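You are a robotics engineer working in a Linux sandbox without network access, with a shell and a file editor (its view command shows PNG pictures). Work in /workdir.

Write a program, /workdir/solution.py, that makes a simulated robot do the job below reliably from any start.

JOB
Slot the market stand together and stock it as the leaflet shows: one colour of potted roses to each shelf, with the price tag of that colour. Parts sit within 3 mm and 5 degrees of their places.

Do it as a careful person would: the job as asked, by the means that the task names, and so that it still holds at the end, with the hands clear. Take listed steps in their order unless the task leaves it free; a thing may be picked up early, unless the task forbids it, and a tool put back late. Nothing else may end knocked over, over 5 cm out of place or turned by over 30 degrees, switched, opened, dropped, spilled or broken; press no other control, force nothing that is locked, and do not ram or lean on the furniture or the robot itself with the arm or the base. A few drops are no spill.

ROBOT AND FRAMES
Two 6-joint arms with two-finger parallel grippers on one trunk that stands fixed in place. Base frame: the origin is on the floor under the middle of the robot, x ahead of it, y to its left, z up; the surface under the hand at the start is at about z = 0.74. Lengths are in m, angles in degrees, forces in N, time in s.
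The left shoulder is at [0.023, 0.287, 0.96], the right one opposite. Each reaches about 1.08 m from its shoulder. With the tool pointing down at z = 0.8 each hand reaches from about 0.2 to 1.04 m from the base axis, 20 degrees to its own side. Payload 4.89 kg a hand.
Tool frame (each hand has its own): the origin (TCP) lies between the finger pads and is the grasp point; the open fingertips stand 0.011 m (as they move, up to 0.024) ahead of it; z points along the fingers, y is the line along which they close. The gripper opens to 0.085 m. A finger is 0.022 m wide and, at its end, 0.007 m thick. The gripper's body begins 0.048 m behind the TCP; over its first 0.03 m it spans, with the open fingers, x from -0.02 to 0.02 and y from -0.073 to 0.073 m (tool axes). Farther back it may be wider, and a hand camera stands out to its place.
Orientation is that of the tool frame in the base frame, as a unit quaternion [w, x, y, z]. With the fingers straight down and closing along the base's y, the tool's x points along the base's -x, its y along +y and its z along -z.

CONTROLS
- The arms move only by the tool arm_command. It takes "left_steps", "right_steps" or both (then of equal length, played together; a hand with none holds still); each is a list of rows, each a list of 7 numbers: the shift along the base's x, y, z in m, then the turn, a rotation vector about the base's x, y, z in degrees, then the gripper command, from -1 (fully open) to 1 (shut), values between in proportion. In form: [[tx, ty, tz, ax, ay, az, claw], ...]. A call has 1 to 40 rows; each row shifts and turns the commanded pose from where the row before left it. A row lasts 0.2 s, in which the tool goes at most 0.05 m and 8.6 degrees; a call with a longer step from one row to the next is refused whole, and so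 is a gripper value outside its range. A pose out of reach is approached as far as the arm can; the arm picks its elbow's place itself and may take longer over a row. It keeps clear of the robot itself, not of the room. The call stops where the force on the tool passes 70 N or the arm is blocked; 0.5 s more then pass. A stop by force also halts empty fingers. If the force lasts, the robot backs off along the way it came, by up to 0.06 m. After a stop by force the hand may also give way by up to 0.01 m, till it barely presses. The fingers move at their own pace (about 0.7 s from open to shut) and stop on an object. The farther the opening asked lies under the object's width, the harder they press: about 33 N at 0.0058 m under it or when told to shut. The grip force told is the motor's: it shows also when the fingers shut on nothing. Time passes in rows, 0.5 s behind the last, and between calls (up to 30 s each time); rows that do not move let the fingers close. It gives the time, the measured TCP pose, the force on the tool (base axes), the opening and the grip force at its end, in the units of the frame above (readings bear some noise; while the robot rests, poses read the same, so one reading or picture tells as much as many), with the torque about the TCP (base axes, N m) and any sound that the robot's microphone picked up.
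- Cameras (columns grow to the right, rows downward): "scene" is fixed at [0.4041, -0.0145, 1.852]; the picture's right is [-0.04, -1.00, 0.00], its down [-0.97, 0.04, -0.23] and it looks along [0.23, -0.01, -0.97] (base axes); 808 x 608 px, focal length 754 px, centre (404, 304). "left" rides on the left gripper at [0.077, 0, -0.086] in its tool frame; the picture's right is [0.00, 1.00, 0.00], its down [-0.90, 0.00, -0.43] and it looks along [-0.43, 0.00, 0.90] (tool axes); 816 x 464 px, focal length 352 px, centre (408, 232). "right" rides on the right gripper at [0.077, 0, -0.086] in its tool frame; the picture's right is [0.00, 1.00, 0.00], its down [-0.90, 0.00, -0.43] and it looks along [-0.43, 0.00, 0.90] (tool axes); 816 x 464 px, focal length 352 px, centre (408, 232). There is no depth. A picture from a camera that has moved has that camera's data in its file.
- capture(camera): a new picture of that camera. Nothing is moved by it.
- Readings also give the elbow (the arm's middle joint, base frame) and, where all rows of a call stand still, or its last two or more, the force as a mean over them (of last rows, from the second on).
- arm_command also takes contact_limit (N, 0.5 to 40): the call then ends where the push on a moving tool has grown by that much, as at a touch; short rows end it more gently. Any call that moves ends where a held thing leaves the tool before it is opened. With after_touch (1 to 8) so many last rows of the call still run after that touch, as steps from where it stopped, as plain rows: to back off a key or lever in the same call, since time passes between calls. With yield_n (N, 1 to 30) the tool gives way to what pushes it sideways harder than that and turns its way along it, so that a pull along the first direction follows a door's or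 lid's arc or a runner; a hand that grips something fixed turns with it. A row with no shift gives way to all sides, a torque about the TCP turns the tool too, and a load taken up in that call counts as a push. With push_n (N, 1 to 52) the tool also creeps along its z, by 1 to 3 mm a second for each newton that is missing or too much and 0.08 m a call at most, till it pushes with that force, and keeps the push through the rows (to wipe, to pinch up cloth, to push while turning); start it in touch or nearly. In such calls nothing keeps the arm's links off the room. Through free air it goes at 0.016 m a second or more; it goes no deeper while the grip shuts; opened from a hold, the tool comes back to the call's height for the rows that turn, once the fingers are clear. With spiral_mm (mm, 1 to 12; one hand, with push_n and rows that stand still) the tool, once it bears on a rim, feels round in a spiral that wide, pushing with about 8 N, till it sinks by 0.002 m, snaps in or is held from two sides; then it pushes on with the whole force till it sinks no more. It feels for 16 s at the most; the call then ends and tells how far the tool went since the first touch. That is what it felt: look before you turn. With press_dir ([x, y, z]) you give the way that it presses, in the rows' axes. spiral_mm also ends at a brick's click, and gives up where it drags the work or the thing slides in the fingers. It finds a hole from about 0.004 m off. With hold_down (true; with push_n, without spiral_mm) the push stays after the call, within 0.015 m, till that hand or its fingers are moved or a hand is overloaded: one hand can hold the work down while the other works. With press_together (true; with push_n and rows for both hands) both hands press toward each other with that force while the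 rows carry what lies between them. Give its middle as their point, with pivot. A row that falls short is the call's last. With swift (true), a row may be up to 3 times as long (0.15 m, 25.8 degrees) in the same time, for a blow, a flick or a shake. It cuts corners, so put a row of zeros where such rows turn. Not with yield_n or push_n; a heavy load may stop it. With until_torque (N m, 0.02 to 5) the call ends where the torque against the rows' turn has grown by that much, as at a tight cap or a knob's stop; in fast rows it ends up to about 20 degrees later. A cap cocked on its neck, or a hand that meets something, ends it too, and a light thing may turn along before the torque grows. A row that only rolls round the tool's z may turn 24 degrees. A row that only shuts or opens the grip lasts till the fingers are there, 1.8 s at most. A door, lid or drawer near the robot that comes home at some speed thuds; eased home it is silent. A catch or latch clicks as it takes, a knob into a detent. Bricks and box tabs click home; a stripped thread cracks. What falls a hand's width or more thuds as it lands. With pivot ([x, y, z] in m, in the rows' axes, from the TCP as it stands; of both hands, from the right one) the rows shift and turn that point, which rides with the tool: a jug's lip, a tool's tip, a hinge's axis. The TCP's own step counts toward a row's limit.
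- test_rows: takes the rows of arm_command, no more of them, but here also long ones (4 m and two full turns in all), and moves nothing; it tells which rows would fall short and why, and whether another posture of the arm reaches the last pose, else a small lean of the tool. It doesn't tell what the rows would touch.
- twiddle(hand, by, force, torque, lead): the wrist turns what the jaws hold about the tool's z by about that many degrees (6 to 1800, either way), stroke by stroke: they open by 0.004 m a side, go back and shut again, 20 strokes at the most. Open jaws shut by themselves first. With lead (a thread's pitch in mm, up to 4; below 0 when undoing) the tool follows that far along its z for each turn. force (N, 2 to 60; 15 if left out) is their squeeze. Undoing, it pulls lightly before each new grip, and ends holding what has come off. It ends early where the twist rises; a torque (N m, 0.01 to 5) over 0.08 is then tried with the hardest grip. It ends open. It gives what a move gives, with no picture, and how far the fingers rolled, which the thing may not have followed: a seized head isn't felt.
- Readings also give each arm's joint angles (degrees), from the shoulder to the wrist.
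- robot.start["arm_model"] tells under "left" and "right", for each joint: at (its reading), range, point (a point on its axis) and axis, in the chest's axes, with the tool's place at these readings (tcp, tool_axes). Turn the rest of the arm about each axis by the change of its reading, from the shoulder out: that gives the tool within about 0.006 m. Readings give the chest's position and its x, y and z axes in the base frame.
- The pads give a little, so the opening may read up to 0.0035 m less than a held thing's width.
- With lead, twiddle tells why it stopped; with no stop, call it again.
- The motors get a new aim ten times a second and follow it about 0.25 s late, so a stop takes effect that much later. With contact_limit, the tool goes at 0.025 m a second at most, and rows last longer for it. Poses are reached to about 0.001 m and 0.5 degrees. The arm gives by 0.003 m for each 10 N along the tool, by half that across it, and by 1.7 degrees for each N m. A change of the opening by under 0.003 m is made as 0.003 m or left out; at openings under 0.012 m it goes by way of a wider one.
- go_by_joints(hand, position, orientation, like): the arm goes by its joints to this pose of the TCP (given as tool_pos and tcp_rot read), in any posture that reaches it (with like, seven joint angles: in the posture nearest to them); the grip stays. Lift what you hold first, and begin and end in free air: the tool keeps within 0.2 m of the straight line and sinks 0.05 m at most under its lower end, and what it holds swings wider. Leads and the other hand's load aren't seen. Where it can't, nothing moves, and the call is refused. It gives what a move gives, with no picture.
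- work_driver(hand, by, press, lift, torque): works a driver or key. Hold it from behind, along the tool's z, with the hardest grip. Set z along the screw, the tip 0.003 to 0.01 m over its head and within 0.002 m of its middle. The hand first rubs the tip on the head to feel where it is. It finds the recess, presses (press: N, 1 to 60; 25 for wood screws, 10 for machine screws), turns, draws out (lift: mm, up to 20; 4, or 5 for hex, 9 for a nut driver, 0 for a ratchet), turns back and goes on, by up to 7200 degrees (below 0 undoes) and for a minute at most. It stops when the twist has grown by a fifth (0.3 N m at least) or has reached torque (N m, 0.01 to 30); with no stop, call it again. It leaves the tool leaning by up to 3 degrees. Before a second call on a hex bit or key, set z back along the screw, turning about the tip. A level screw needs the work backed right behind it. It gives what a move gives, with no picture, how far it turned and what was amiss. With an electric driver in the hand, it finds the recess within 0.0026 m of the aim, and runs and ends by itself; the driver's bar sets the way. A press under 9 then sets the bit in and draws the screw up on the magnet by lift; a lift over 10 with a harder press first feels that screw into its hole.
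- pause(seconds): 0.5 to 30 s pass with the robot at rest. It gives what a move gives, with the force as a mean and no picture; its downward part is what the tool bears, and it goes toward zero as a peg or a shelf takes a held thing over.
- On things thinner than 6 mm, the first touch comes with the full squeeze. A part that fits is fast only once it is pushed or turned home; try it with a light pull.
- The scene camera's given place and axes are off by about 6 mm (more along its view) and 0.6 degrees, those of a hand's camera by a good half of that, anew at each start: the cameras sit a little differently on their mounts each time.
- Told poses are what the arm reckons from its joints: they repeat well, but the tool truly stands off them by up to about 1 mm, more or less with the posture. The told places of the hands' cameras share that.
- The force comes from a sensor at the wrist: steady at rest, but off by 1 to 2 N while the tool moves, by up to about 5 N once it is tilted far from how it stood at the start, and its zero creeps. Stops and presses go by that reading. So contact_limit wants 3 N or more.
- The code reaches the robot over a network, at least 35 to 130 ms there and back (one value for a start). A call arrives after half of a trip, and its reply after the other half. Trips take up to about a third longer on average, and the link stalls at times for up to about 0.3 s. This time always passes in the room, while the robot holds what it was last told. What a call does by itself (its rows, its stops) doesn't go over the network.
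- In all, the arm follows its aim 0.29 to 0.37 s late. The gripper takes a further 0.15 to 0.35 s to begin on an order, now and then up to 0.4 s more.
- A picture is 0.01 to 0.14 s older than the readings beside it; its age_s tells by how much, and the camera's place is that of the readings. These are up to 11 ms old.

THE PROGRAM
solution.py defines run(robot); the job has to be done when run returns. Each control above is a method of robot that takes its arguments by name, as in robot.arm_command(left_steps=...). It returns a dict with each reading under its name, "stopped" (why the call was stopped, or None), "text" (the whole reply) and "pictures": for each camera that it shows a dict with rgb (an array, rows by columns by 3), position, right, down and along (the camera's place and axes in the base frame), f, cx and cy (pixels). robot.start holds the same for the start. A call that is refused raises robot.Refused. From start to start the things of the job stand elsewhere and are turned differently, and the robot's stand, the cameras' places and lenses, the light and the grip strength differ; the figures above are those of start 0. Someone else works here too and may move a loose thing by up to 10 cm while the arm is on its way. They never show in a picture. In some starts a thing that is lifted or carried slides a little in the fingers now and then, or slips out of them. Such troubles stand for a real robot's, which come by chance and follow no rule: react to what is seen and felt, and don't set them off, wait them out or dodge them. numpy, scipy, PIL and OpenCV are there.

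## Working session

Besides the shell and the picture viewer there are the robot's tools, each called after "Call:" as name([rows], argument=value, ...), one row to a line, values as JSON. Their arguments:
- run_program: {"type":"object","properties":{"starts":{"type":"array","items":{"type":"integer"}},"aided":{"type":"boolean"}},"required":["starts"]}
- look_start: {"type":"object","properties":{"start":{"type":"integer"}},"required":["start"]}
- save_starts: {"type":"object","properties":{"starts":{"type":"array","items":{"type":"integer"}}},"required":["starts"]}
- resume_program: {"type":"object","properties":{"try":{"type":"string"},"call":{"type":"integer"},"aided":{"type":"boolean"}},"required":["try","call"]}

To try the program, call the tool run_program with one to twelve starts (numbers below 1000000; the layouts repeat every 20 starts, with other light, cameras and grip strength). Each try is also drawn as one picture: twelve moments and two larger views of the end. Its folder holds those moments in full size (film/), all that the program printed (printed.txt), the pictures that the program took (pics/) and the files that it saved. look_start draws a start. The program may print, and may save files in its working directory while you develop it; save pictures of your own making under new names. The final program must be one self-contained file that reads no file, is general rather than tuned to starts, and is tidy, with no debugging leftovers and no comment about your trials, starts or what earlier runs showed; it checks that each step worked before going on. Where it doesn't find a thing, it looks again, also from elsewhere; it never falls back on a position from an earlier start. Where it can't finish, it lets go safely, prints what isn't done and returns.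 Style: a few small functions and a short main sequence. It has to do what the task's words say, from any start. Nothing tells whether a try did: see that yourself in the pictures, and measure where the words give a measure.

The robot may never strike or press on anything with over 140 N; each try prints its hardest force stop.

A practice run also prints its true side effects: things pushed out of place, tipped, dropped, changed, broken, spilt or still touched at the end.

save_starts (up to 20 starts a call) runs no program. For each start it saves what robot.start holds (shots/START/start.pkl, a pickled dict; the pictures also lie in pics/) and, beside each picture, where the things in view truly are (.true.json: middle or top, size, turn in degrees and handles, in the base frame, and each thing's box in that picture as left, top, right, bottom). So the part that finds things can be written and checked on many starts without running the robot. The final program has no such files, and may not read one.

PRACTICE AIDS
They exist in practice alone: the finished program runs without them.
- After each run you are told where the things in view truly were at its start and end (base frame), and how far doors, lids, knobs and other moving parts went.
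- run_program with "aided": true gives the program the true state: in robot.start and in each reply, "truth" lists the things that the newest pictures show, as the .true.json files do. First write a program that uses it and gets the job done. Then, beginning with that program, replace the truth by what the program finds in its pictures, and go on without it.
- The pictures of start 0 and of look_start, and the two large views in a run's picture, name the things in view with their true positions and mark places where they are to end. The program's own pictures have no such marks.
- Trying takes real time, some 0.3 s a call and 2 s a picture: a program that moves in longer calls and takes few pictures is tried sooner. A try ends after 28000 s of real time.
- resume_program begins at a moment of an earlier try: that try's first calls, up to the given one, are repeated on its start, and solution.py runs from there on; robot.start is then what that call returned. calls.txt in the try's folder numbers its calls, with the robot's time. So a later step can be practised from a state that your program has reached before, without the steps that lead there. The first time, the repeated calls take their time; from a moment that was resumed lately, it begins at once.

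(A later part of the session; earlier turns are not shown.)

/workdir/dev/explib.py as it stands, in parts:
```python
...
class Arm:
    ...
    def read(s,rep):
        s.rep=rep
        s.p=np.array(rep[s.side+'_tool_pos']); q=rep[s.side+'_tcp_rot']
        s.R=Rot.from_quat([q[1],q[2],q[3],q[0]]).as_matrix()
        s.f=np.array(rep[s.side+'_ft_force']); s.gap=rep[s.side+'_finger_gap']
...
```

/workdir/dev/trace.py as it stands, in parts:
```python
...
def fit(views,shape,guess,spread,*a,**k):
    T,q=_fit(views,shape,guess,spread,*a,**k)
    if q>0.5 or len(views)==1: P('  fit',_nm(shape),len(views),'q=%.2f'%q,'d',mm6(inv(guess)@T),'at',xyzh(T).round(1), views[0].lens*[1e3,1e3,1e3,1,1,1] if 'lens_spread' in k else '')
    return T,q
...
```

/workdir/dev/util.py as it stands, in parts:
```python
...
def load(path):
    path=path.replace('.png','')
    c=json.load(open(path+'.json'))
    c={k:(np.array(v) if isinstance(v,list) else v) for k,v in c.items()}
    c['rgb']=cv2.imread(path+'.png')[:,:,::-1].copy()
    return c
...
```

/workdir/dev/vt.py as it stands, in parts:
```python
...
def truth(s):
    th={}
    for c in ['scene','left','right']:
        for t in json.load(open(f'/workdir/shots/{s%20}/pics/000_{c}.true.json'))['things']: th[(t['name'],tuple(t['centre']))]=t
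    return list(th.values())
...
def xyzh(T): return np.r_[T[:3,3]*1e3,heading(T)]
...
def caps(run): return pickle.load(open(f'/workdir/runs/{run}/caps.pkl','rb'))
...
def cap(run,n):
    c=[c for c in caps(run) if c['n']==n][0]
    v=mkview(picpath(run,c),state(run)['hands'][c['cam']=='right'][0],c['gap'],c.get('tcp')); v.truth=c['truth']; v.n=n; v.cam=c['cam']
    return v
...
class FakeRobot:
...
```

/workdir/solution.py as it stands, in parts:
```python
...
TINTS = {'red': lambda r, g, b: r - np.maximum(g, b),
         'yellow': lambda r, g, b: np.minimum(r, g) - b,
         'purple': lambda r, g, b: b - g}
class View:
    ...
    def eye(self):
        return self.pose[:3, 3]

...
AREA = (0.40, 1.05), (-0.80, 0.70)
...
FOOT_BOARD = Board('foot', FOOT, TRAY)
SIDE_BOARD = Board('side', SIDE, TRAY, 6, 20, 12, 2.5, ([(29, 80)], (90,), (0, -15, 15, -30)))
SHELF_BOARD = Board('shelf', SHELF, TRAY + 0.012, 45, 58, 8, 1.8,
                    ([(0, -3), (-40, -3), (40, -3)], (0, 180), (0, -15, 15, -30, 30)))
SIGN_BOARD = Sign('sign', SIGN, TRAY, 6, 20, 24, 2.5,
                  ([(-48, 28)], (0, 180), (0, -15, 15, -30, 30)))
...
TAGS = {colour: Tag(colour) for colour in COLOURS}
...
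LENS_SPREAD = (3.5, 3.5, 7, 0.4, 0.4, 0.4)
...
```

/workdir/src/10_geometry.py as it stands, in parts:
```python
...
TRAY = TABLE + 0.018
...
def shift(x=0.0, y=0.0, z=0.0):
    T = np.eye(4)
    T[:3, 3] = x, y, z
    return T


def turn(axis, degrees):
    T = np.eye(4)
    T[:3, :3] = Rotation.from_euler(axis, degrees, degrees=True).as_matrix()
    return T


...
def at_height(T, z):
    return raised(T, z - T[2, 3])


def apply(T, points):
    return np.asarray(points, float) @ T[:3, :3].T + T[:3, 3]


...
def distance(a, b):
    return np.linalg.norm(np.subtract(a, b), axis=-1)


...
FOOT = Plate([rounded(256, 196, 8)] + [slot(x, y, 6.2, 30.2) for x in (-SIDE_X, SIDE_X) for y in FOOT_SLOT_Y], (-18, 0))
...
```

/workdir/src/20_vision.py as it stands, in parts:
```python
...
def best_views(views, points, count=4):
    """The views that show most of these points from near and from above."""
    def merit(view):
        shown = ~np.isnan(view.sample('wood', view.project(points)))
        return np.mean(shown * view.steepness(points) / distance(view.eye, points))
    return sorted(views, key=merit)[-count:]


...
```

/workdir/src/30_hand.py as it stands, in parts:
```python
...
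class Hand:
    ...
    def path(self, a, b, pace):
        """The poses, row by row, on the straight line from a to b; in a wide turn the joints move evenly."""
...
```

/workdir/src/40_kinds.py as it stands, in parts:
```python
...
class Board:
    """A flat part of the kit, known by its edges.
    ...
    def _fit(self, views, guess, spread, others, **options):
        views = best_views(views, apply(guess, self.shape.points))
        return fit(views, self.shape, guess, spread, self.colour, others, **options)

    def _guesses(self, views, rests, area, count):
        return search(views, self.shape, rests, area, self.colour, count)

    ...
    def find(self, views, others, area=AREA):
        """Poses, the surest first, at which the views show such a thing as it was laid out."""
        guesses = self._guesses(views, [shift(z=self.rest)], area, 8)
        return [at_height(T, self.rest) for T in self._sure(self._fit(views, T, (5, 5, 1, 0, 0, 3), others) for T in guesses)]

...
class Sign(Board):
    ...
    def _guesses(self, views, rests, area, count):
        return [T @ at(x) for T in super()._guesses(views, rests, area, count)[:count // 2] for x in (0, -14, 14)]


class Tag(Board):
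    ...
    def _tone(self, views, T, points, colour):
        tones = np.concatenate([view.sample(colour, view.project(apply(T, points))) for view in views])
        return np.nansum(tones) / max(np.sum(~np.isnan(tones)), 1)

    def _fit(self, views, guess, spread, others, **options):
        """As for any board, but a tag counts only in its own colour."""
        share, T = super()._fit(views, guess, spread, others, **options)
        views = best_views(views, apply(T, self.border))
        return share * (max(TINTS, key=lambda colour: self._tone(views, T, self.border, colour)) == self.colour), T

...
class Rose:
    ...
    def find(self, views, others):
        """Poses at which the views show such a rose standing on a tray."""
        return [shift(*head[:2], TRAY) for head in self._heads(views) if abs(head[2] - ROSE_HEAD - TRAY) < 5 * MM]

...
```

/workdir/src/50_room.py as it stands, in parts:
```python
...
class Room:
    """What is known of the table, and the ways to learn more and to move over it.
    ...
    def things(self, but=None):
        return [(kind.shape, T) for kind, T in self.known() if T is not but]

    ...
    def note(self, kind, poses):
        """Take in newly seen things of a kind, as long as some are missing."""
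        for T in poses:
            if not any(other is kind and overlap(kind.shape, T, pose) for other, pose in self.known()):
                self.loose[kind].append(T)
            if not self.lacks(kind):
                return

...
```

```bash
cd /workdir; cat src/50_room.py
```

```text
# ---------------------------------------------------------------- the table as a whole

STATIONS = ((0.56, 0.24), (0.72, 0.36), (0.77, 0.20)), ((0.54, 0.42), (0.74, 0.52), (0.60, 0.55), (0.66, 0.05))
CIRCLING = (0, 0, 0.32), (-45, 15, 0.27), (-100, 0, 0.27), (0, 25, 0.30), (55, 5, 0.27)
LENS_SPREAD = (3.5, 3.5, 7, 0.4, 0.4, 0.4)
HIGH, LOW = 0.21, 0.07


def clearance(boxes, poses, cloud):
    """The least distance, negative inside, from a cloud's points to boxes that ride with the tool through these poses."""
    least = 0.1
    for T in poses:
        local = apply(inv(T), cloud.data[distance(cloud.data, T[:3, 3]) < 0.3])[:, None]
        least = np.maximum(boxes[..., 0] - local, local - boxes[..., 1]).max(2).min(initial=least)
    return least


class Room:
    """What is known of the table, and the ways to learn more and to move over it.

    `stand` is the foot's pose and `built` lists the leaflet's steps that are done. `loose` has the poses of all other
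    things, `vacant` those that roses were taken from, and `snags` the tool's poses at which a grasp has failed.
    """

    def __init__(self, robot):
        self.robot = robot
        self.left, self.right = self.hands = Hand(robot, 'left'), Hand(robot, 'right')
        self.stand, self.built, self.loose = None, [], {kind: [] for kind in KINDS}
        self.vacant, self.snags, self.headroom = [], [], HIGH

    def known(self):
        """Every known thing's kind and pose."""
        seated = [] if self.stand is None else [(kind, self.stand @ T) for kind, T in [(FOOT_BOARD, SAME)] + self.built]
        return seated + [(kind, T) for kind, poses in self.loose.items() for T in poses]

    def things(self, but=None):
        return [(kind.shape, T) for kind, T in self.known() if T is not but]

    def cloud(self, but=None):
        return cKDTree(np.vstack([np.zeros((0, 3))] + [apply(T, shape.points) for shape, T in self.things(but)]))

    def undone(self):
        return [step for step in FRAME + STOCK if not any(step[1] is place for _, place in self.built)]

    def lacks(self, kind):
        """Whether fewer loose things of this kind are known than the leaflet still needs."""
        return len(self.loose[kind]) < sum(other is kind for other, _ in self.undone())

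    def note(self, kind, poses):
        """Take in newly seen things of a kind, as long as some are missing."""
        for T in poses:
            if not any(other is kind and overlap(kind.shape, T, pose) for other, pose in self.known()):
                self.loose[kind].append(T)
            if not self.lacks(kind):
                return

    def forget(self, kind, spot, radius):
        self.loose[kind] = [T for T in self.loose[kind] if distance(middle(kind.shape, T), spot) > radius]

    # ---- moving

    def park(self, hand):
        spot = shift(0.42, hand.side * 0.35, 1.1) @ DOWN
        if distance(hand.aim[:3, 3], spot[:3, 3]) > 0.02:
            self._cross(hand, spot)

    def travel(self, hand, target):
        """Take a hand to a pose, over everything on the way, with the other one parked."""
        self.park(self.left if hand is self.right else self.right)
        self._cross(hand, target)

    def _cross(self, hand, target):
        boxes, cloud = gripper_boxes(max(hand.gap, WIDE * (1 - hand.claw) / 2)), self.cloud()
        if hand.load:
            load = apply(hand.held, hand.load.shape.points)
            boxes = np.vstack([boxes, [np.c_[load.min(0), load.max(0) + (0, 0, 0.015)]]])
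        hang = max(T[2, 3] - lowest(boxes, T).min() for T in (hand.aim, target))
        for height in TRAY + hang + np.arange(self.headroom, 0.24, 0.015):
            ends = [raised(T, max(height - T[2, 3], 0)) for T in (hand.aim, target)]
            if clearance(boxes, [ends[0]] + hand.path(*ends, 0.025), cloud) > 0.012:
                break
        if stopped := hand.go(*ends, target):
            self.headroom = HIGH
            raise Trouble(f'the {hand.name} arm {stopped}')

    # ---- looking

    def look_from(self, hand, target):
        self.travel(hand, target)
        return hand.look()

    def tour(self, hand, targets):
        """Views from these poses; an empty gripper is opened out of the camera's way."""
        views = []
        for target in targets:
            self.travel(hand, target)
            if not hand.load:
                hand.grip(WIDE)
            views.append(hand.look())
        return views

    def overview(self, hand, stations):
        """Views of the hand's side of the table from high up; they also show where the table ends."""
        views = []
        for x, y in stations:
            target = shift(x, hand.side * y, 1.08) @ turn('y', 10) @ DOWN
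            for view in self.tour(hand, [target] * int(hand.ease(target) > 5)):
                hand.bound = max(hand.bound, table_end(view, hand.side) + 0.02)
                views.append(view)
        return views

    def viewpoints(self, hand, spot):
        """Poses from which this hand can look at a spot from all round."""
        cloud, boxes, chosen = self.cloud(), gripper_boxes(WIDE), []
        for yaw, lean, reach in CIRCLING:
            targets = (viewpoint(spot, reach + farther, hand.side * yaw, lean + more)
                       for more in (0, 10, 20) for farther in (0, 0.04, 0.08, 0.12))
            chosen += itertools.islice((T for T in targets if lowest(boxes, T).min() > TRAY + 0.06
                                        and clearance(boxes, [T], cloud) > 0.02 and hand.ease(T, cloud) > 8), 1)
        return chosen

    def circle(self, spot):
        """Close views of a spot, taken by the hand that gets more of them."""
        spot = np.r_[spot[:2], TRAY]
        hands = self.hands if spot[1] > self.stand[1, 3] + 0.12 else self.hands[::-1]
        hand, targets = max(((hand, self.viewpoints(hand, spot)) for hand in hands), key=lambda pair: min(len(pair[1]), 4))
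        if len(targets) < 2:
            raise Trouble('no camera gets near the place')
        return self.tour(hand, targets)

    # ---- finding things

    def calibrate(self, hand):
        """Find the foot, and learn the camera's mounting error by looking at it from all round."""
        views = []
        for stations in STATIONS * 2:
            views += self.overview(hand, stations)
            for foot in FOOT_BOARD.find(sorted(views, key=lambda view: abs(view.eye[1]))[:1], ())[:1]:
                views += self.tour(hand, self.viewpoints(hand, foot[:3, 3]))
                for chosen, reaches in ((views[-5:], (14, 10, 6, 3, 2)), (views, (4, 3, 2))):
                    share, foot = fit(chosen, FOOT, foot, (10, 10, 3, 0, 0, 2), reaches=reaches, lens_spread=LENS_SPREAD)
                if share > 0.7:
                    toward = self.right.chain.points[0] - foot[:3, 3]
                    self.stand = at_height(foot, TRAY) @ turn('z', 180 * (foot[:3, 1] @ toward > 0))
                    return views
                hand.lens[:], views = 0, []
        raise Trouble(f'the {hand.name} camera gives no clear view of the foot')

    def explore(self):
        """Find the foot and all parts. The foot looks the same both ways round: its front is taken toward the right arm."""
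        self.take_stock(self.calibrate(self.left) + self.calibrate(self.right))
        self.seek(KINDS)
        self.headroom = LOW

    def take_stock(self, views):
        for kind in filter(self.lacks, KINDS):
            self.note(kind, kind.find(views, self.things()))

    def rescan(self, views, spot, kinds):
        """From close views of a spot, note afresh the roses there and any missing thing of these kinds."""
        for rose in ROSES.values():
            self.forget(rose, np.r_[spot[:2], TRAY + 0.02], NEARBY - 0.03)
        for kind in filter(self.lacks, dict.fromkeys([*ROSES.values(), *kinds])):
            self.note(kind, kind.find_near(views, self.things(), spot))

    def stray(self, view, colour, visited):
        """A spot at which the view shows this colour where nothing of it is known; None if there is none."""
        known = [middle(kind.shape, T) for kind, T in self.known() if kind.colour == colour] + visited
        for ray, size in patches(view, colour, least=20):
            spot = view.eye + ray * (TRAY + 0.02 - view.eye[2]) / ray[2]
            if all(low < v < high for v, (low, high) in zip(spot, AREA)) and 9 * MM < size[0] * distance(spot, view.eye) < 0.04 \
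                    and all(np.linalg.norm(np.cross(point - view.eye, ray)) > 0.028 for point in known):
                return spot
        return None

    def seek(self, kinds):
        """Look from more and more places, and follow up patches of colour, until nothing of these kinds is missing."""
        visited = []
        for hand, stations in [(None, ())] + list(itertools.product(self.hands[::-1], STATIONS)):
            if not any(map(self.lacks, kinds)):
                return
            if hand:
                views = self.overview(hand, stations)
                self.take_stock(views)
            else:
                for arm in self.hands:
                    self.park(arm)
                views = [View(self.robot.capture(camera='scene')['pictures']['scene'])]
            for kind, view in itertools.product(kinds, views):
                while kind.colour in TINTS and self.lacks(kind) and len(visited) < 8 \
                        and (spot := self.stray(view, kind.colour, visited)) is not None:
                    visited.append(spot)
                    with contextlib.suppress(Trouble):
                        self.rescan(self.circle(spot), spot, TAGS.values())

    def sight_stand(self, views, *others):
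        """Correct the stand's pose. With several views, look for it round about if it has been moved."""
        frame = Group([(FOOT, SAME)] + [(kind.shape, T) for kind, T in self.built if kind.colour == 'wood'])
        others = [*others] + [(kind.shape, self.stand @ T) for kind, T in self.built if kind.colour != 'wood']
        share, T = fit(views, frame, self.stand, (3, 3, 1, 0, 0, 1), others=others)
        if share < 0.6 and len(views) > 1:
            guesses = search(views, frame, [shift(z=TRAY)], np.add.outer(self.stand[:2, 3], (-NEARBY, NEARBY)))
            guesses = [guess @ turn('z', 180 * (guess[:3, 0] @ T[:3, 0] < 0)) for guess in guesses]
            share, T = surest([(share, T)] + [fit(views, frame, guess, (5, 5, 1, 0, 0, 3)) for guess in guesses])
        if share < 0.5:
            raise Trouble('the stand is not where it was', self.stand[:3, 3])
        self.stand = at_height(T, TRAY)
```

```bash
cd /workdir; cat src/60_steps.py
```

```text
# ---------------------------------------------------------------- choosing a hand and a grasp

PICK_LOOK = 60
HARD = 9
Plan = namedtuple('Plan', 'cost hand pose twin grasp goal', defaults=[None] * 5)


def lookout(kind, seat):
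    """The tool's pose over a seat from which the camera sees both the held thing and the stand."""
    aside, height = kind.lookout
    return shift(*aside * seat[:2, 0], kind.depth + height) @ seat


def early(grasp, held):
    """How far over its seat a thing is let go, so that the fingertips stay above their floor."""
    return max(grasp.floor - lowest(finger_boxes(grasp.opening), inv(held)).min(), 0)


def strain(hand, pose, above, gap, cloud, ground):
    """How awkward it is to come to a pose with this opening and to leave it; infinite if the arm can't."""
    ease = hand.ease(pose, cloud)
    if ease < 4 or (ease := min(ease, hand.ease(above))) < 4:
        return np.inf
    boxes = gripper_boxes(gap)
    swept = [raised(pose, h) for h in (0, 0.01, 0.025, 0.05, 0.09)] + [pose @ at(z=-20), pose @ at(z=-45)]
    room = min(clearance(boxes, swept, cloud), *(lowest(boxes, pose) - np.where(boxes[:, 2, 1] > 0, ground, TRAY)))
    return max(25 - ease, 0) / 10 + max(5 - room / MM, 0) / 2 + max(-room / MM, 0) * 2


def plan(room, kind, poses, goals, grasps):
    """The easiest way to bring one of the things at these poses to one of the goals."""
    def from_above(T):
        return T[2, 2] < 0.05 and abs(T[2, 1]) < 0.45

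    options, strains, clouds = [], {}, [room.cloud(but=pose) for pose in poses]
    for (k, pose), twin, grasp in itertools.product(enumerate(poses), kind.twins, grasps):
        start = pose @ twin @ grasp.pose
        if from_above(start) and early(grasp, inv(grasp.pose)) < kind.depth * 0.65:
            cost = grasp.cost + 4 * sum(np.abs(start - snag).max() < 0.3 and distance(start[:3, 3], snag[:3, 3]) < 0.015
                                        for snag in room.snags)
            for hand, goal in itertools.product(room.hands, goals):
                across = max(0, -hand.side * (pose[1, 3] - room.stand[1, 3])) / 0.1
                turning = np.arccos(np.clip(np.sum((pose @ twin * goal)[:3, :3]) / 2 - 0.5, -1, 1)) / np.pi
                options.append((Plan(cost + across + turning, hand, pose, twin, grasp, goal), k))
    best = Plan(np.inf)
    for option, k in sorted(options, key=lambda pair: pair[0].cost):
        cost, hand, pose, twin, grasp, goal = option
        start, end = pose @ twin @ grasp.pose, raised(goal @ grasp.pose, early(grasp, inv(grasp.pose)))
        ground = TRAY if apply(pose, kind.shape.points)[:, 2].min() > TRAY - 4 * MM else TABLE
        for T, above, floor in ((start, start @ at(z=-PICK_LOOK), ground), (end, lookout(kind, end), TRAY)):
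            key = hand, k, *(T[:3] * 500).round().flat
            if cost < min(best.cost, 3 * HARD) and key not in strains:
                strains[key] = strain(hand, T, above, grasp.opening, clouds[k], floor)
            cost += strains.get(key, np.inf)
        if cost < min(best.cost, 3 * HARD):
            best = option._replace(cost=cost)
    return best


# ---------------------------------------------------------------- picking and placing

RINGS = [(0, 0)] + disc(0, 0, 1.2 * MM, 6) + disc(0, 0, 2.3 * MM, 9)


def pick(room, kind, choice):
    """Look at the thing once more and take it. Returns the hand."""
    _, hand, pose, twin, grasp, _ = choice
    spot, hand.grasp = middle(kind.shape, pose), grasp
    hand.grip(grasp.opening, wait=False)
    view = room.look_from(hand, pose @ twin @ grasp.pose @ at(z=-PICK_LOOK))
    room.forget(kind, spot, MM)
    room.snags.append(pose @ twin @ grasp.pose)
    seen = kind.confirm(view, pose, room.things())
    if seen is None:
        raise Trouble('it is not where it was', spot)
    target, advance = seen @ twin @ grasp.pose, finger_reach(grasp.width) - finger_reach(grasp.opening)
    if hand.go(target @ at(z=8 - PICK_LOOK), target, pace=0.005, contact_limit=5):
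        if (inv(hand.pose) @ target)[2, 3] > grasp.spare + MM:
            hand.go(target @ at(z=-PICK_LOOK))
            raise Trouble('the fingers met something', spot)
        hand.go(hand.aim @ shift(z=-advance))
    hand.grip(max(grasp.width - kind.squeeze, 0))
    hand.load, hand.origin, hand.held = kind, seen @ twin, inv(grasp.pose)
    hand.held[[0, 2], 3] = (inv(hand.pose) @ hand.origin)[[0, 2], 3]
    if not hand.holds():
        hand.release()
        raise Trouble('the fingers did not close on it', spot)
    room.snags.pop()
    if on_tray(pose) and kind in ROSES.values():
        room.vacant.append(spot)
    return hand


def on_tray(pose):
    return pose[2, 2] > 0.99 and abs(pose[2, 3] - TRAY) < MM


def lay_down(room, hand, goal):
    """Set the held thing down at a pose."""
    kind, target = hand.load, goal @ inv(hand.held)
    room.travel(hand, raised(target, 0.035))
    hand.go(raised(target, -2 * MM), pace=0.003, contact_limit=4)
    hand.release()
    room.loose[kind].append(goal)


def rearrange(room, rose):
    """Move a rose that lies, or stands out of the way, to a free place on the tray: upright, or else lying handily."""
    for pose in [T for T in room.loose[rose] if not on_tray(T)]:
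        cloud = room.cloud(but=pose)
        free = sorted((spot for spot in room.vacant if cloud.query(spot)[0] > 0.03), key=lambda spot: -cloud.query(spot)[0])
        upright = [turn('z', yaw) for yaw in range(0, 360, 30)]
        lying = [turn('zyz', (90, -90, yaw)) for yaw in (0, -40, 40)]
        for turns in (upright, lying):
            goals = [shift(*spot[:2]) @ resting(ROSE, T, TRAY) for spot in free[:3] for T in turns]
            choice = plan(room, rose, [pose], goals, rose.slanted)
            if choice.cost < HARD + 3 * (turns is lying):
                lay_down(room, pick(room, rose, choice), choice.goal)
                return True
    return False


def fetch(room, kind, goal):
    """Take a thing for this goal; one that is in its way comes first. Returns the hand that holds it."""
    if not room.loose[kind]:
        room.seek([kind])
    for _ in range(3):
        blocking = [T for T in room.loose[kind] if distance(middle(kind.shape, T), middle(kind.shape, goal)) < 0.04]
        choice = plan(room, kind, blocking or room.loose[kind], [goal], kind.grasps)
        if choice.cost < HARD or kind not in ROSES.values() or not rearrange(room, kind):
            break
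    if choice.hand is None:
        raise Trouble('it is out of reach' if room.loose[kind] else 'it is not to be seen')
    return pick(room, kind, choice)


def line_up(room, hand, place):
    """Look at the held thing and the stand in one picture. Returns the tool's pose with the thing in its place."""
    kind = hand.load
    view = room.look_from(hand, lookout(kind, room.stand @ place @ inv(hand.held)))
    held = kind.in_hand(view, hand.held)
    if held is None:
        raise Trouble('it has shifted in the fingers')
    hand.held = held
    room.sight_stand([view], (kind.shape, view.tool @ held))
    return room.stand @ place @ inv(held)


def insert(hand, seat):
    """Lower the held thing into its seat. Where it catches, try round about with light taps for the way in."""
    kind, stop = hand.load, early(hand.grasp, hand.held)
    over = at_height(seat, hand.aim[2, 3] - 3 * MM)
    if hand.go(over, raised(seat, kind.depth + 4 * MM), pace=0.005, contact_limit=5):
        raise Trouble('it met something on the way down')
    for _ in range(4):
        hand.go(raised(seat, stop or -1.5 * MM), pace=0.0025, contact_limit=4)
        height = hand.pose[2, 3] - seat[2, 3]
        if height < max(kind.slack, stop + 1.5 * MM):
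            return
        for x, y in RINGS:
            over = shift(x, y, height + MM) @ seat
            hand.go(at_height(hand.aim, over[2, 3]), over, raised(over, -3.4 * MM))
            if hand.pose[2, 3] - seat[2, 3] < height - 1.5 * MM:
                seat = shift(x, y) @ seat
                break
        else:
            break
    raise Trouble('it does not go in')


def put(room, hand, place):
    """Bring the held thing into its place and let go; after a miss, look again."""
    for tries_left in (2, 1, 0):
        try:
            insert(hand, line_up(room, hand, place))
            return hand.release()
        except Trouble as trouble:
            if not (hand.load and tries_left):
                raise
            if trouble.spot is not None:
                room.sight_stand(room.circle(trouble.spot))


def verify(room, kind, place, views):
    """Count a step as done if the views show the thing in its place. One that sits badly there is noted as loose."""
    room.sight_stand(views, (kind.shape, room.stand @ place))
    goal = room.stand @ place
    room.forget(kind, middle(kind.shape, goal), 0.02)
    seen = kind.over_seat(views, goal, room.things())
    if seen is not None and distance(apply(seen, kind.marks), apply(goal, kind.marks)).max() < 3 * MM:
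        room.built.append((kind, place))
        return True
    if seen is not None and kind not in ROSES.values():
        room.loose[kind].append(seen)
    return False


def check(room, kind, hand, place):
    """Look at the thing just set in."""
    goal = room.stand @ place
    if kind.colour == 'wood':
        target = shift(*room.stand[:2, 3], goal[2, 3] + 0.15 + 0.08 * (kind is SIDE_BOARD)) @ turn('y', 10) @ DOWN
    else:
        target = raised(hand.aim, 0.04)
    if not verify(room, kind, place, [room.look_from(hand, target)]):
        raise Trouble('it does not sit in its place', middle(kind.shape, goal))


def recover(room, kind, place, spot):
    """After a mishap, put back what is held and look at the spot. Tells whether the thing is in its place after all."""
    for hand in room.hands:
        if hand.load:
            spot = middle(kind.shape, hand.origin)
            lay_down(room, hand, hand.origin)
            room.forget(kind, spot, MM)
    if spot is None:
        return False
    views = room.circle(spot)
    done = distance(spot[:2], room.stand[:2, 3]) < 0.17 and verify(room, kind, place, views)
    room.rescan(views, spot, [kind])
    room.seek([kind])
    return done


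def set_in(room, kind, place):
    """Do one step of the leaflet, trying again after a mishap. Tells whether it is done."""
    spot = None
    for _ in range(6):
        try:
            if not recover(room, kind, place, spot):
                hand = fetch(room, kind, room.stand @ place)
                put(room, hand, place)
                check(room, kind, hand, place)
            return True
        except Trouble as trouble:
            print(f'{kind.name}: {trouble}')
            spot = trouble.spot
    return recover(room, kind, place, spot)


def review(room):
    """Look at the stand from all round, and take off the list whatever is no longer in its place."""
    views = room.circle(room.stand[:3, 3])
    for kind, place in room.built[len(FRAME):]:
        room.built = [step for step in room.built if step[1] is not place]
        verify(room, kind, place, views)


def withdraw(room):
    """Set down anything still held, take the hands clear and tell what is not done."""
    for hand in room.hands:
        with contextlib.suppress(Trouble, room.robot.Refused):
            if hand.load:
                hand.go(at_height(hand.aim, TRAY), pace=0.005, contact_limit=4)
                hand.release()
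            room.park(hand)
    for kind, _ in room.undone():
        print('not done:', kind.name)


def run(robot):
    room = Room(robot)
    try:
        room.explore()
        if all(set_in(room, kind, place) for kind, place in FRAME):
            for _ in range(2):
                if [set_in(room, kind, place) for kind, place in room.undone()]:
                    review(room)
    except (Trouble, robot.Refused) as trouble:
        print('stopped:', trouble)
    withdraw(room)
```

```bash
cd /workdir; cat dev/trace.py; echo -----; cat dev/vt.py; echo -----; cat dev/t12.py; echo ----; cat dev/lg.sh dev/build.sh dev/sh.py; ls runs; ls runs/014_start0 | head
```

```text
# ======== dev tracing
import time, os, pickle, traceback
np.set_printoptions(precision=2,suppress=True,linewidth=170)
_S={'n':0,'t':0,'room':None}
def P(*a):
    with open('log.txt','a') as f: print('[%d %.0f]'%(_S['n'],_S['t']),*a,file=f)
def mm6(T): return as_six(T)*[1e3,1e3,1e3,1,1,1]
def xyzh(T): return np.r_[T[:3,3]*1e3,heading(T)]
_NAMES={id(FOOT):'FOOT',id(SIDE):'SIDE',id(SHELF):'SHELF',id(SIGN):'SIGN',id(TAG):'TAG',id(ROSE):'ROSE'}
def _nm(shape): return _NAMES.get(id(shape)) or ('held '+_nm(shape.parts[0][0]) if shape.parts[0][0] is not FOOT else 'stand')
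_fit=fit
def fit(views,shape,guess,spread,*a,**k):
    T,q=_fit(views,shape,guess,spread,*a,**k)
    if q>0.5 or len(views)==1: P('  fit',_nm(shape),len(views),'q=%.2f'%q,'d',mm6(inv(guess)@T),'at',xyzh(T).round(1), views[0].lens*[1e3,1e3,1e3,1,1,1] if 'lens_spread' in k else '')
    return T,q
class _Robot:
    def __init__(s,r): s.r=r; s.start=r.start; s.Refused=r.Refused
    def __getattr__(s,name):
        def call(**k):
            rep=getattr(s.r,name)(**k); _S['n']+=1; _S['t']=rep.get('clock',_S['t'])
            if name=='capture': _S[k['camera']]=_S.get(k['camera'],0)+1; P('  capture',k['camera'],'#%d'%_S[k['camera']],'gap %.1f'%(1e3*_S.get('gap'+k['camera'],0.085)))
            for c in ('left','right'): _S['gap'+c]=rep.get(c+'_finger_gap',_S.get('gap'+c,0.085))
            if name=='capture':
                _S.setdefault('caps',[]).append(dict(n=_S['n'],cam=k['camera'],k=_S[k['camera']],gap=_S['gap'+k['camera']],truth=rep.get('truth')))
                pickle.dump(_S['caps'],open('caps.pkl','wb'))
            return rep
        return call
_send=Hand.send
def _tsend(h,steps,**o):
    r=_send(h,steps,**o)
    extra=[l for l in h.reply['text'].split('\n') if not l.startswith(('left','right','chest','clock','stopped')) and l.strip()]
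    if o or r or extra or len(steps)==1: P('   ',h.name[0],len(steps),o or '',(h.pose[:3,3]*1e3).round(1) if _S.get('seat') is None else 'e %s'%(step_to(_S['seat'],h.pose)*[1e3,1e3,1e3,1,1,1]).round(1),'F',h.force,'M',np.array(h.reply[h.name+'_moment']),'gap %.1f'%(h.gap*1e3),(r or '')[:110].replace('the force on the tool changed by as much as was asked; the commanded pose now l','TOUCH'),*extra)
    return r
Hand.send=_tsend
def _wrap(name,before=None,after=None):
    f=globals()[name]
    def g(*a,**k):
        if before: before(*a,**k)
        try: r=f(*a,**k)
        except Trouble as e:
            _S['seat']=None; P('TROUBLE in',name,e); raise
        if after: after(r,*a,**k)
        return r
    globals()[name]=g
def _snap(room,*a):
    _S['room']=room
    st=dict(stand=room.stand,built=[(k.name,T) for k,T in room.built],loose={k.name:v for k,v in room.loose.items()},
            hands=[(h.lens.copy(),h.claw,h.bound,h.aim,h.chain.__dict__) for h in room.hands])
    pickle.dump(st,open('state_%d.pkl'%_S['n'],'wb'))
_wrap('set_in',lambda room,kind,place:(_snap(room),P('=====',kind.name,(place[:3,3]*1e3).round())))
_wrap('plan',after=lambda r,room,kind,*a:P('  plan %.1f'%r[0],*(() if r[2] is None else (r[2][0].name,'at',xyzh(r[2][1]).round(),'grasp',mm6(r[2][3]@DOWN).round(),'tool',mm6(r[2][1]@r[2][2]@r[2][3]@DOWN).round()))))
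for _n in ('fetch','put','check','lay_down'): _wrap(_n)
_wrap('insert',lambda h,seat,*a:(_S.update(seat=seat),P('  insert err',step_to(seat,h.pose)*[1e3,1e3,1e3,1,1,1])),lambda r,h,seat,*a:(_S.update(seat=None),P('  inserted',step_to(seat,h.pose)*[1e3,1e3,1e3,1,1,1])))
_ts=Room.take_stock
def _tts(room,views,kinds):
    t=time.time(); _ts(room,views,kinds)
    P('stock',len(views),'%.0fs'%(time.time()-t),{k.name:[xyzh(T).round().astype(int).tolist()+(['LYING %.0f'%np.degrees(np.arctan2(T[1,2],T[0,2]))] if T[2,2]<0.7 else []) for T in room.loose[k]] for k in kinds},'LACKS',[k.name for k in kinds if room.lacks(k)])
Room.take_stock=_tts
_sg=Rose.confirm
def _tsg(s,view,guess,*a):
    r=_sg(s,view,guess,*a); P('  sighted',s.name,None if r is None else (r[:3,3]-guess[:3,3])*1e3); return r
Rose.confirm=Rose.near=_tsg
_run=run
_RESUME=None
def _restore(robot,path):
    st=pickle.load(open(path,'rb'))
    if 'arm_model' not in robot.start: robot.start['arm_model']=pickle.load(open('/workdir/shots/0/start.pkl','rb'))['arm_model']
    room=Room(robot)
    kinds={k.name:k for k in [FOOT_BOARD,SIDE_BOARD,SHELF_BOARD,SIGN_BOARD,*ROSES.values(),*TAGS.values()]}
    room.stand=st['stand']; room.built=[(kinds[n],T) for n,T in st['built']]; room.loose={kinds[n]:v for n,v in st['loose'].items()}
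    room.stand=at_height(room.stand,TRAY)
    for k in room.loose: room.loose[k]=[at_height(T,k.rest) if hasattr(k,'rest') and abs(T[2,3]-k.rest)<.002 else T for T in room.loose[k]]
    for h,(lens,claw,bound,aim,ch) in zip(room.hands,st['hands']):
        h.lens[:]=lens; h.claw=claw; h.bound=bound; h.aim=aim; h.chain.__dict__.update(ch)
    return room
def _resumed(robot):
    room=_restore(robot,_RESUME)
    n=len(room.built)-1
    if all(set_in(room,kind,place) for kind,place in FRAME[n:]):
        if n<=6: room.survey([*TAGS.values(), *ROSES.values()])
        for kind,place in STOCK[max(n-6,0):]: set_in(room,kind,place)
    for hand in room.hands: room.park(hand)
def run(robot):
    try: (_resumed if _RESUME else _run)(_Robot(robot))
    except Exception:
        P(traceback.format_exc()); print('EXC',traceback.format_exc()[-200:])
-----
import sys,glob,json,os,pickle,time
sys.path.insert(0,'/workdir/dev')
import util
for f in sorted(glob.glob('/workdir/src/*.py')): exec(compile(open(f).read(),f,'exec'))
np.set_printoptions(precision=2,suppress=True,linewidth=170)
def mkview(path,lens,gap=0.085,tcp=None):
    c=util.load(path)
    if 'scene' in path: return View(c)
    told=shift(*c['position']); told[:3,:3]=Rotation.from_matrix(np.column_stack([c['right'],c['down'],c['along']])).as_matrix()
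    return View(c,lens,(told@inv(CAMERA_MOUNT))[:3,3] if tcp is None else tcp,gap)
def truth(s):
    th={}
    for c in ['scene','left','right']:
        for t in json.load(open(f'/workdir/shots/{s%20}/pics/000_{c}.true.json'))['things']: th[(t['name'],tuple(t['centre']))]=t
    return list(th.values())
def mm6(T): return as_six(T)*[1e3,1e3,1e3,1,1,1]
def xyzh(T): return np.r_[T[:3,3]*1e3,heading(T)]
def draw(view,items,scale=2,others=(),mask=True):
    im=view.rgb.clip(0,255).astype(np.uint8).copy()
    if mask: im[view.free==0]=im[view.free==0]//2+np.array([0,50,0],np.uint8)
    im=cv2.resize(im,None,fx=scale,fy=scale,interpolation=cv2.INTER_CUBIC)
    for part,T in items:
        pts,pix,ac,sg=visible_edges(view,part,T,'wood',[o for o in list(items)+list(others) if o[1] is not T and hasattr(o[0],'hides')])
        for p,s in zip(pix,sg):
            q=((p+0.5)*scale-0.5).round().astype(int)
            if np.abs(q).max()<1e5: cv2.circle(im,tuple(map(int,q)),1,{1:(0,255,0),-1:(255,0,255),0:(0,255,255)}[int(s)],-1)
    return im
def pics(run,cam): return sorted(p for p in glob.glob(f'/workdir/runs/{run}/pics/*_{cam}.png'))
def orth(v,T,xr,yr,res,ax=(0,1),w=0):
    xs=np.arange(xr[0],xr[1],res); ys=np.arange(yr[1],yr[0],-res)
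    P=np.full((len(ys),len(xs),3),float(w)); P[...,ax[0]]=xs[None]; P[...,ax[1]]=ys[:,None]
    uv=v.project(apply(T,P)).astype(np.float32)
    return cv2.remap(v.rgb,uv,None,cv2.INTER_CUBIC).clip(0,255).astype(np.uint8)
def blobs(im,xr,yr,res,thr,lo=20,hi=1000):
    g=im.astype(float).mean(2); m=(g<thr).astype(np.uint8)
    n,lab,st,cen=cv2.connectedComponentsWithStats(m)
    return [np.round([(xr[0]+cen[i,0]*res)*1e3,(yr[1]-cen[i,1]*res)*1e3,st[i,2]*res*1e3,st[i,3]*res*1e3],1) for i in range(1,n) if lo*1e-6<st[i,4]*res*res<hi*1e-6]
LS=(3.5,3.5,7,.4,.4,.4)
def edge_offsets(acc,views,part,T,others=(),reach=2):
    """per outline segment: how far (mm) the seen edge lies outside the model's"""
    for v in views:
        pts,pix,ac,st=match_edges(v,part,T,'wood',others,reach)
        if not len(pts): continue
        uv=(pts@part.basis.T)
        e=part.ends-part.starts; d=uv[:,None,:2]-part.starts
        s=np.clip((d*e).sum(2)/(e*e).sum(1),0,1); seg=np.linalg.norm(d-s[...,None]*e,axis=2).argmin(1)
        n=np.c_[unit(e)[:,1],-unit(e)[:,0],np.zeros(len(e))][seg]@part.basis
        p0=v.project(apply(T,pts)); g=((v.project(apply(T,pts+MM*n))-p0)*ac).sum(1); r=((pix-p0)*ac).sum(1)
        onface=np.abs(uv[:,2,None]-part.depths).min(1)<1e-6
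        for k,a,b,c,o in zip(seg,r,g,st,onface):
            if c>0.05 and abs(b)>0.5 and o: acc.setdefault(k,[]).append(a/b)
def report(acc,part,minlen=2.5):
    for k in sorted(acc):
        a,b=part.starts[k]*1e3,part.ends[k]*1e3
        if np.linalg.norm(a-b)>minlen and len(acc[k])>3: print(f'({a[0]:.1f},{a[1]:.1f})-({b[0]:.1f},{b[1]:.1f}) {np.median(acc[k]):+.2f} n{len(acc[k])}',end=' | ')
    print()
def caps(run): return pickle.load(open(f'/workdir/runs/{run}/caps.pkl','rb'))
def picpath(run,c):
    ps=sorted(glob.glob(f"/workdir/runs/{run}/pics/*_{c['cam']}.png"),key=lambda p:int(os.path.basename(p).split('_')[0]))
    n=sum(d['cam']==c['cam'] for d in caps(run))
    return ps[len(ps)-n+c['k']-1]
def state(run,n=10**9):
    ps=sorted((int(p.split('_')[-1][:-4]),p) for p in glob.glob(f'/workdir/runs/{run}/state_*.pkl'))
    return pickle.load(open(([p for k,p in ps if k<=n] or [ps[0][1]])[-1],'rb'))
def cap(run,n):
    c=[c for c in caps(run) if c['n']==n][0]
    v=mkview(picpath(run,c),state(run)['hands'][c['cam']=='right'][0],c['gap'],c.get('tcp')); v.truth=c['truth']; v.n=n; v.cam=c['cam']
    return v
def show(ims,cols=2,name='v'):
    h=max(i.shape[0] for i in ims); w=max(i.shape[1] for i in ims)
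    ims=[np.pad(i.astype(np.uint8),((0,h-i.shape[0]),(0,w-i.shape[1]),(0,0))) for i in ims]
    while len(ims)%cols: ims.append(ims[0]*0)
    util.save(f'/workdir/dev/{name}.png',np.vstack([np.hstack(ims[k:k+cols]) for k in range(0,len(ims),cols)]))
def label(im,t):
    im=np.ascontiguousarray(im.astype(np.uint8)); cv2.putText(im,str(t),(5,20),0,0.6,(255,255,0),2); return im
def heading(T): return np.degrees(np.arctan2(T[1, 0], T[0, 0]))

class FakeRobot:
    class Refused(Exception): pass
    def __init__(s,n): s.start=pickle.load(open(f'/workdir/shots/{n%20}/start.pkl','rb'))
-----
"""offline: calibration + take_stock on the recorded views"""
exec(open('/workdir/dev/vt.py').read())
for R in sys.argv[1:]:
    s=int(R.split('start')[1]); room=Room(FakeRobot(s)); allv=[]
    for h in room.hands:
        cs=[c for c in caps(R) if c['cam']==h.name][:8]
        vs=[cap(R,c['n']) for c in cs]
        old=vs[0].lens.copy()
        for v in vs: v.lens=h.lens
        foot=FOOT_BOARD.find(sorted(vs[:3], key=lambda view: abs(view.eye[1]))[:1], ())[0]
        for chosen, reaches in ((vs[-5:], (14, 10, 6, 3, 2)), (vs, (4, 3, 2))):
            share, foot = fit(chosen, FOOT, foot, (10, 10, 3, 0, 0, 2), reaches=reaches, lens_spread=LENS_SPREAD)
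        print(R,h.name,'%.2f'%share,xyzh(foot),h.lens*[1e3,1e3,1e3,1,1,1],old*[1e3,1e3,1e3,1,1,1]); allv+=vs
    room.stand=at_height(foot,TRAY)
    t=time.time(); room.take_stock(allv)
    print('%.0fs'%(time.time()-t),{k.name:[xyzh(T).round().astype(int)[[0,1,3]].tolist() for T in room.loose[k]] for k in KINDS},'LACKS',[k.name for k in KINDS if room.lacks(k)])
----
#!/bin/bash
cut -c1-210 /workdir/runs/$1/log.txt | sed "s/stopped in row [0-9]* ([a-z]* hand)://; s/{'contact_limit': \([0-9]\)}/CL\1/; s/  */ /g; s/\[ /[/g; s/ \]/]/g"
#!/bin/bash
# build.sh [extra files]: solution.py = src/*.py + extras
cd /workdir; cat src/*.py "$@" > solution.py; python3 -c "import ast;ast.parse(open('solution.py').read())"
"""sh.py RUN n1 n2 ...: sheet of pictures -> dev/v.png"""
exec(open('/workdir/dev/vt.py').read())
show([label(cap(sys.argv[1],int(n)).rgb,n) for n in sys.argv[2:]],2)
002_start1
003_start0
004_start0
004_start1
004_start11
004_start13
004_start2
004_start4
005_start0
006_start0
007_start0
008_start0
009_start0
010_start0
011_start0
012_start0
013_start0
014_start0
014_start13
014_start15
014_start2
014_start3
014_start8
calls.txt
caps.pkl
film
film.png
log.txt
pics
printed.txt
solution.py
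state_102.pkl
state_124.pkl
```

View /workdir/start0/pics/000_scene.png

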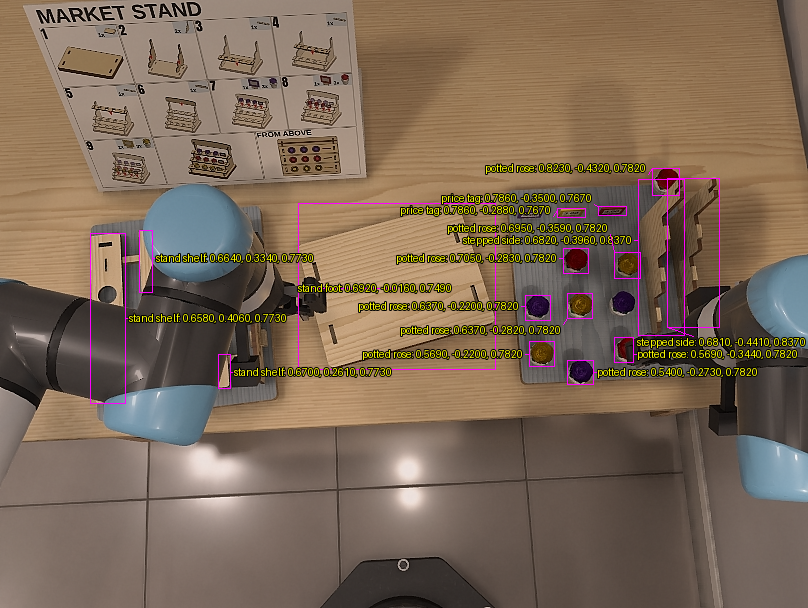

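View /workdir/runs/014_start0/film.png

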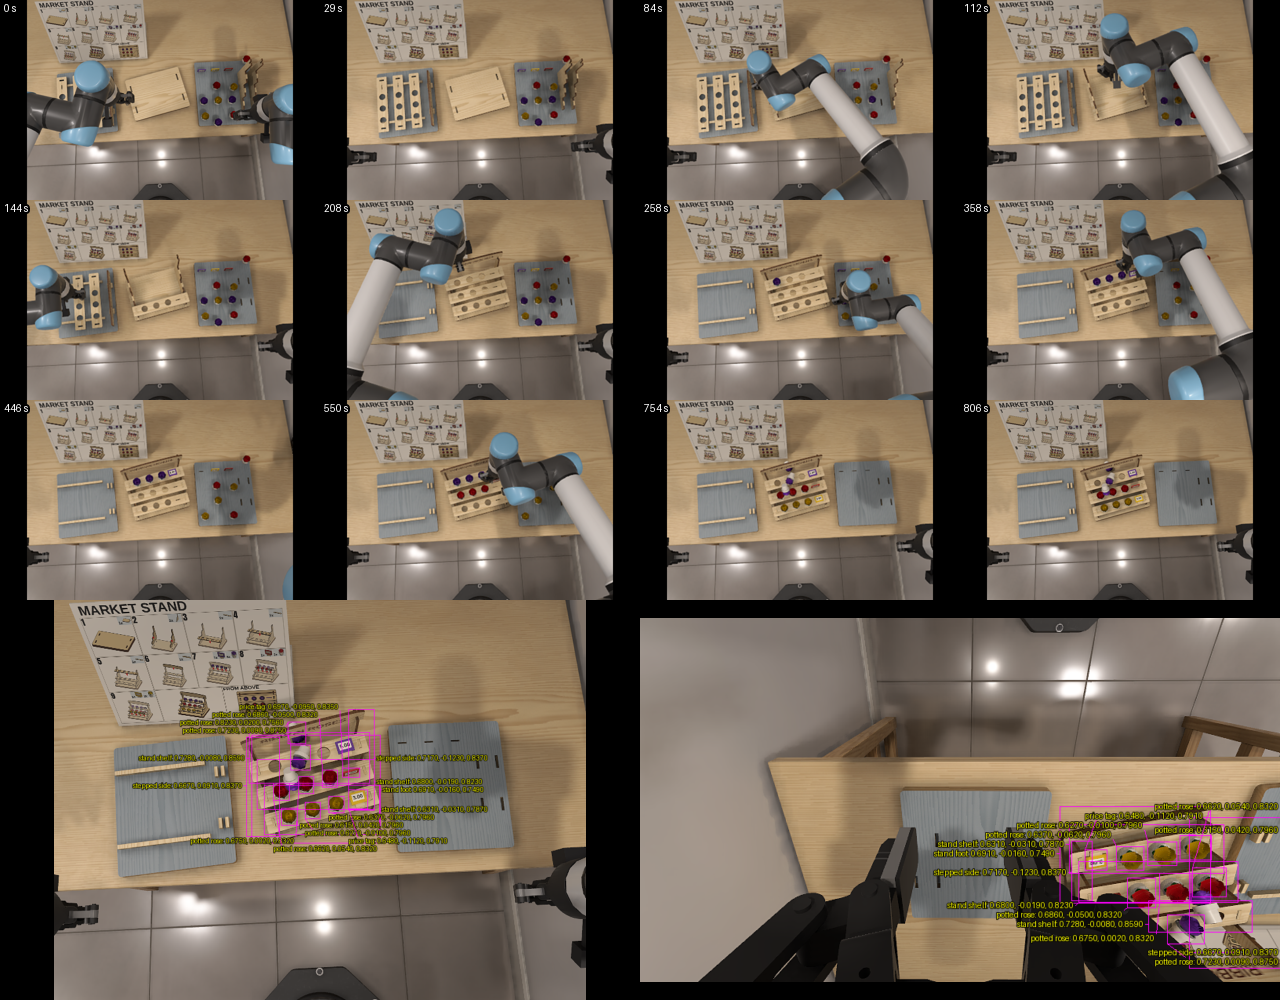

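```bash
cd /workdir; cat > dev/t13.py <<'E'
"""tag tones for true and false fits"""
exec(open('/workdir/dev/vt.py').read())
def calib(R):
    p=f'/workdir/dev/calib_{R}.pkl'
    s=int(R.split('start')[1]); room=Room(FakeRobot(s)); allv=[]
    old=pickle.load(open(p,'rb')) if os.path.exists(p) else None
    for i,h in enumerate(room.hands):
        cs=[c for c in caps(R) if c['cam']==h.name][:8]
        vs=[cap(R,c['n']) for c in cs]
        for v in vs: v.lens=h.lens
        if old: h.lens[:]=old[0][i]; foot=old[1]
        else:
            foot=FOOT_BOARD.find(sorted(vs[:3], key=lambda view: abs(view.eye[1]))[:1], ())[0]
            for chosen, reaches in ((vs[-5:], (14, 10, 6, 3, 2)), (vs, (4, 3, 2))):
                share, foot = fit(chosen, FOOT, foot, (10, 10, 3, 0, 0, 2), reaches=reaches, lens_spread=LENS_SPREAD)
        allv+=vs
    pickle.dump(([h.lens for h in room.hands],foot),open(p,'wb'))
    toward = room.right.chain.points[0] - foot[:3, 3]
    room.stand = at_height(foot, TRAY) @ turn('z', 180 * (foot[:3, 1] @ toward > 0))
    return room,allv
if __name__=='__main__' and len(sys.argv)>1:
  for R in sys.argv[1:]:
    room,views=calib(R)
    tr=[np.array(t['centre'][:2]) for t in truth(int(R.split('start')[1])) if 'tag' in t['name']]
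    for k in (SIDE_BOARD,SHELF_BOARD,SIGN_BOARD): room.note(k,k.find(views,room.things()))
    for c,k in TAGS.items():
        for g in k._guesses(views,[shift(z=TRAY)],AREA,8):
            share,T=Board._fit(k,views,g,(5,5,1,0,0,3),room.things())
            if share>0.4:
                vs=best_views(views,apply(T,k.border))
                print(R,c,xyzh(T).round(),'%.2f'%share,'border',np.array([k._tone(vs,T,k.border,cc) for cc in TINTS]),'label %.2f white %.2f/%.2f'%(k._tone(vs,T,k.label,c),k._tone(vs,T,k.label,'white'),k._tone(vs,T,k.border,'white')),'TRUE' if any(distance(t,T[:2,3])<.006 for t in tr) else '')
E
python3 dev/t13.py 014_start0 014_start2 014_start3 > /tmp/a.txt & python3 dev/t13.py 014_start8 014_start13 014_start15 > /tmp/b.txt; wait; cat /tmp/a.txt /tmp/b.txt
```

```text
014_start0 purple [ 786. -226.  758.  -90.] 0.79 border [-0.13 -0.3   0.3 ] label 0.17 white 0.06/0.03 
014_start0 red [ 786. -350.  758.  -89.] 0.71 border [ 0.45  0.04 -0.04] label 0.34 white 0.04/0.01 TRUE
014_start0 red [ 786. -288.  758.  -88.] 0.62 border [ 0.14  0.39 -0.39] label 0.12 white 0.03/0.01 TRUE
014_start0 red [ 612. -397.  758.  174.] 0.76 border [ 0.15  0.18 -0.18] label 0.16 white 0.03/0.03 
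014_start0 yellow [ 786. -287.  757.  -89.] 0.68 border [ 0.15  0.4  -0.4 ] label 0.29 white 0.03/0.01 TRUE
014_start0 yellow [ 611. -396.  758.  173.] 0.68 border [ 0.15  0.18 -0.18] label 0.18 white 0.03/0.03 
014_start2 purple [ 803. -114.  759.  -86.] 0.75 border [-0.1  -0.31  0.31] label 0.05 white 0.06/0.02 
014_start2 red [ 812. -238.  758.  -86.] 0.93 border [ 0.46  0.06 -0.06] label 0.28 white 0.03/0.01 TRUE
014_start2 yellow [ 807. -176.  759.   94.] 0.91 border [ 0.16  0.39 -0.39] label 0.28 white 0.02/0.01 TRUE
014_start3 purple [ 816. -265.  758.   97.] 0.97 border [-0.18 -0.36  0.36] label 0.16 white 0.09/0.03 
014_start3 red [ 830. -388.  759.  -83.] 0.94 border [ 0.48  0.03 -0.03] label 0.31 white 0.04/0.02 TRUE
014_start3 red [ 823. -327.  758.  -84.] 0.59 border [ 0.11  0.37 -0.37] label 0.10 white 0.03/0.02 TRUE
014_start3 yellow [ 822. -327.  759.   96.] 0.67 border [ 0.1   0.36 -0.36] label 0.33 white 0.04/0.02 TRUE
014_start8 purple [ 780. -166.  757.  -90.] 0.78 border [-0.21 -0.31  0.31] label 0.18 white 0.09/0.04 
014_start8 red [ 779. -291.  757.  -89.] 0.90 border [ 0.39  0.02 -0.02] label 0.25 white 0.06/0.02 TRUE
014_start8 red [ 604. -338.  758.  174.] 0.59 border [ 0.1   0.14 -0.14] label 0.09 white 0.06/0.06 
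014_start8 red [ 779. -229.  758.   90.] 0.69 border [ 0.07  0.38 -0.38] label 0.05 white 0.05/0.03 TRUE
014_start8 yellow [ 779. -228.  758.  -90.] 0.84 border [ 0.07  0.38 -0.38] label 0.28 white 0.06/0.03 TRUE
014_start8 yellow [ 605. -339.  758.  175.] 0.52 border [ 0.1   0.13 -0.13] label 0.15 white 0.07/0.06 
014_start13 purple [ 767. -308.  758.   99.] 0.87 border [-0.12 -0.32  0.32] label 0.15 white 0.04/0.02 
014_start13 red [ 786. -430.  759.  -82.] 0.82 border [ 0.47  0.05 -0.05] label 0.39 white 0.01/0.01 TRUE
014_start13 red [ 777. -369.  758.  -83.] 0.67 border [ 0.16  0.39 -0.39] label 0.15 white 0.02/0.01 TRUE
014_start13 red [ 620. -503.  758.    0.] 0.71 border [ 0.14  0.15 -0.15] label 0.10 white 0.02/0.03 
014_start13 yellow [ 777. -369.  759.  -82.] 0.81 border [ 0.16  0.39 -0.39] label 0.34 white 0.01/0.01 TRUE
014_start15 purple [ 806. -215.  758.  -85.] 0.67 border [-0.07 -0.27  0.27] label 0.14 white 0.07/0.05 
014_start15 red [ 816. -339.  759.  -86.] 0.70 border [ 0.44  0.05 -0.05] label 0.37 white 0.03/0.02 TRUE
014_start15 yellow [ 810. -277.  758.  -86.] 0.61 border [ 0.17  0.37 -0.37] label 0.31 white 0.03/0.02 TRUE
```

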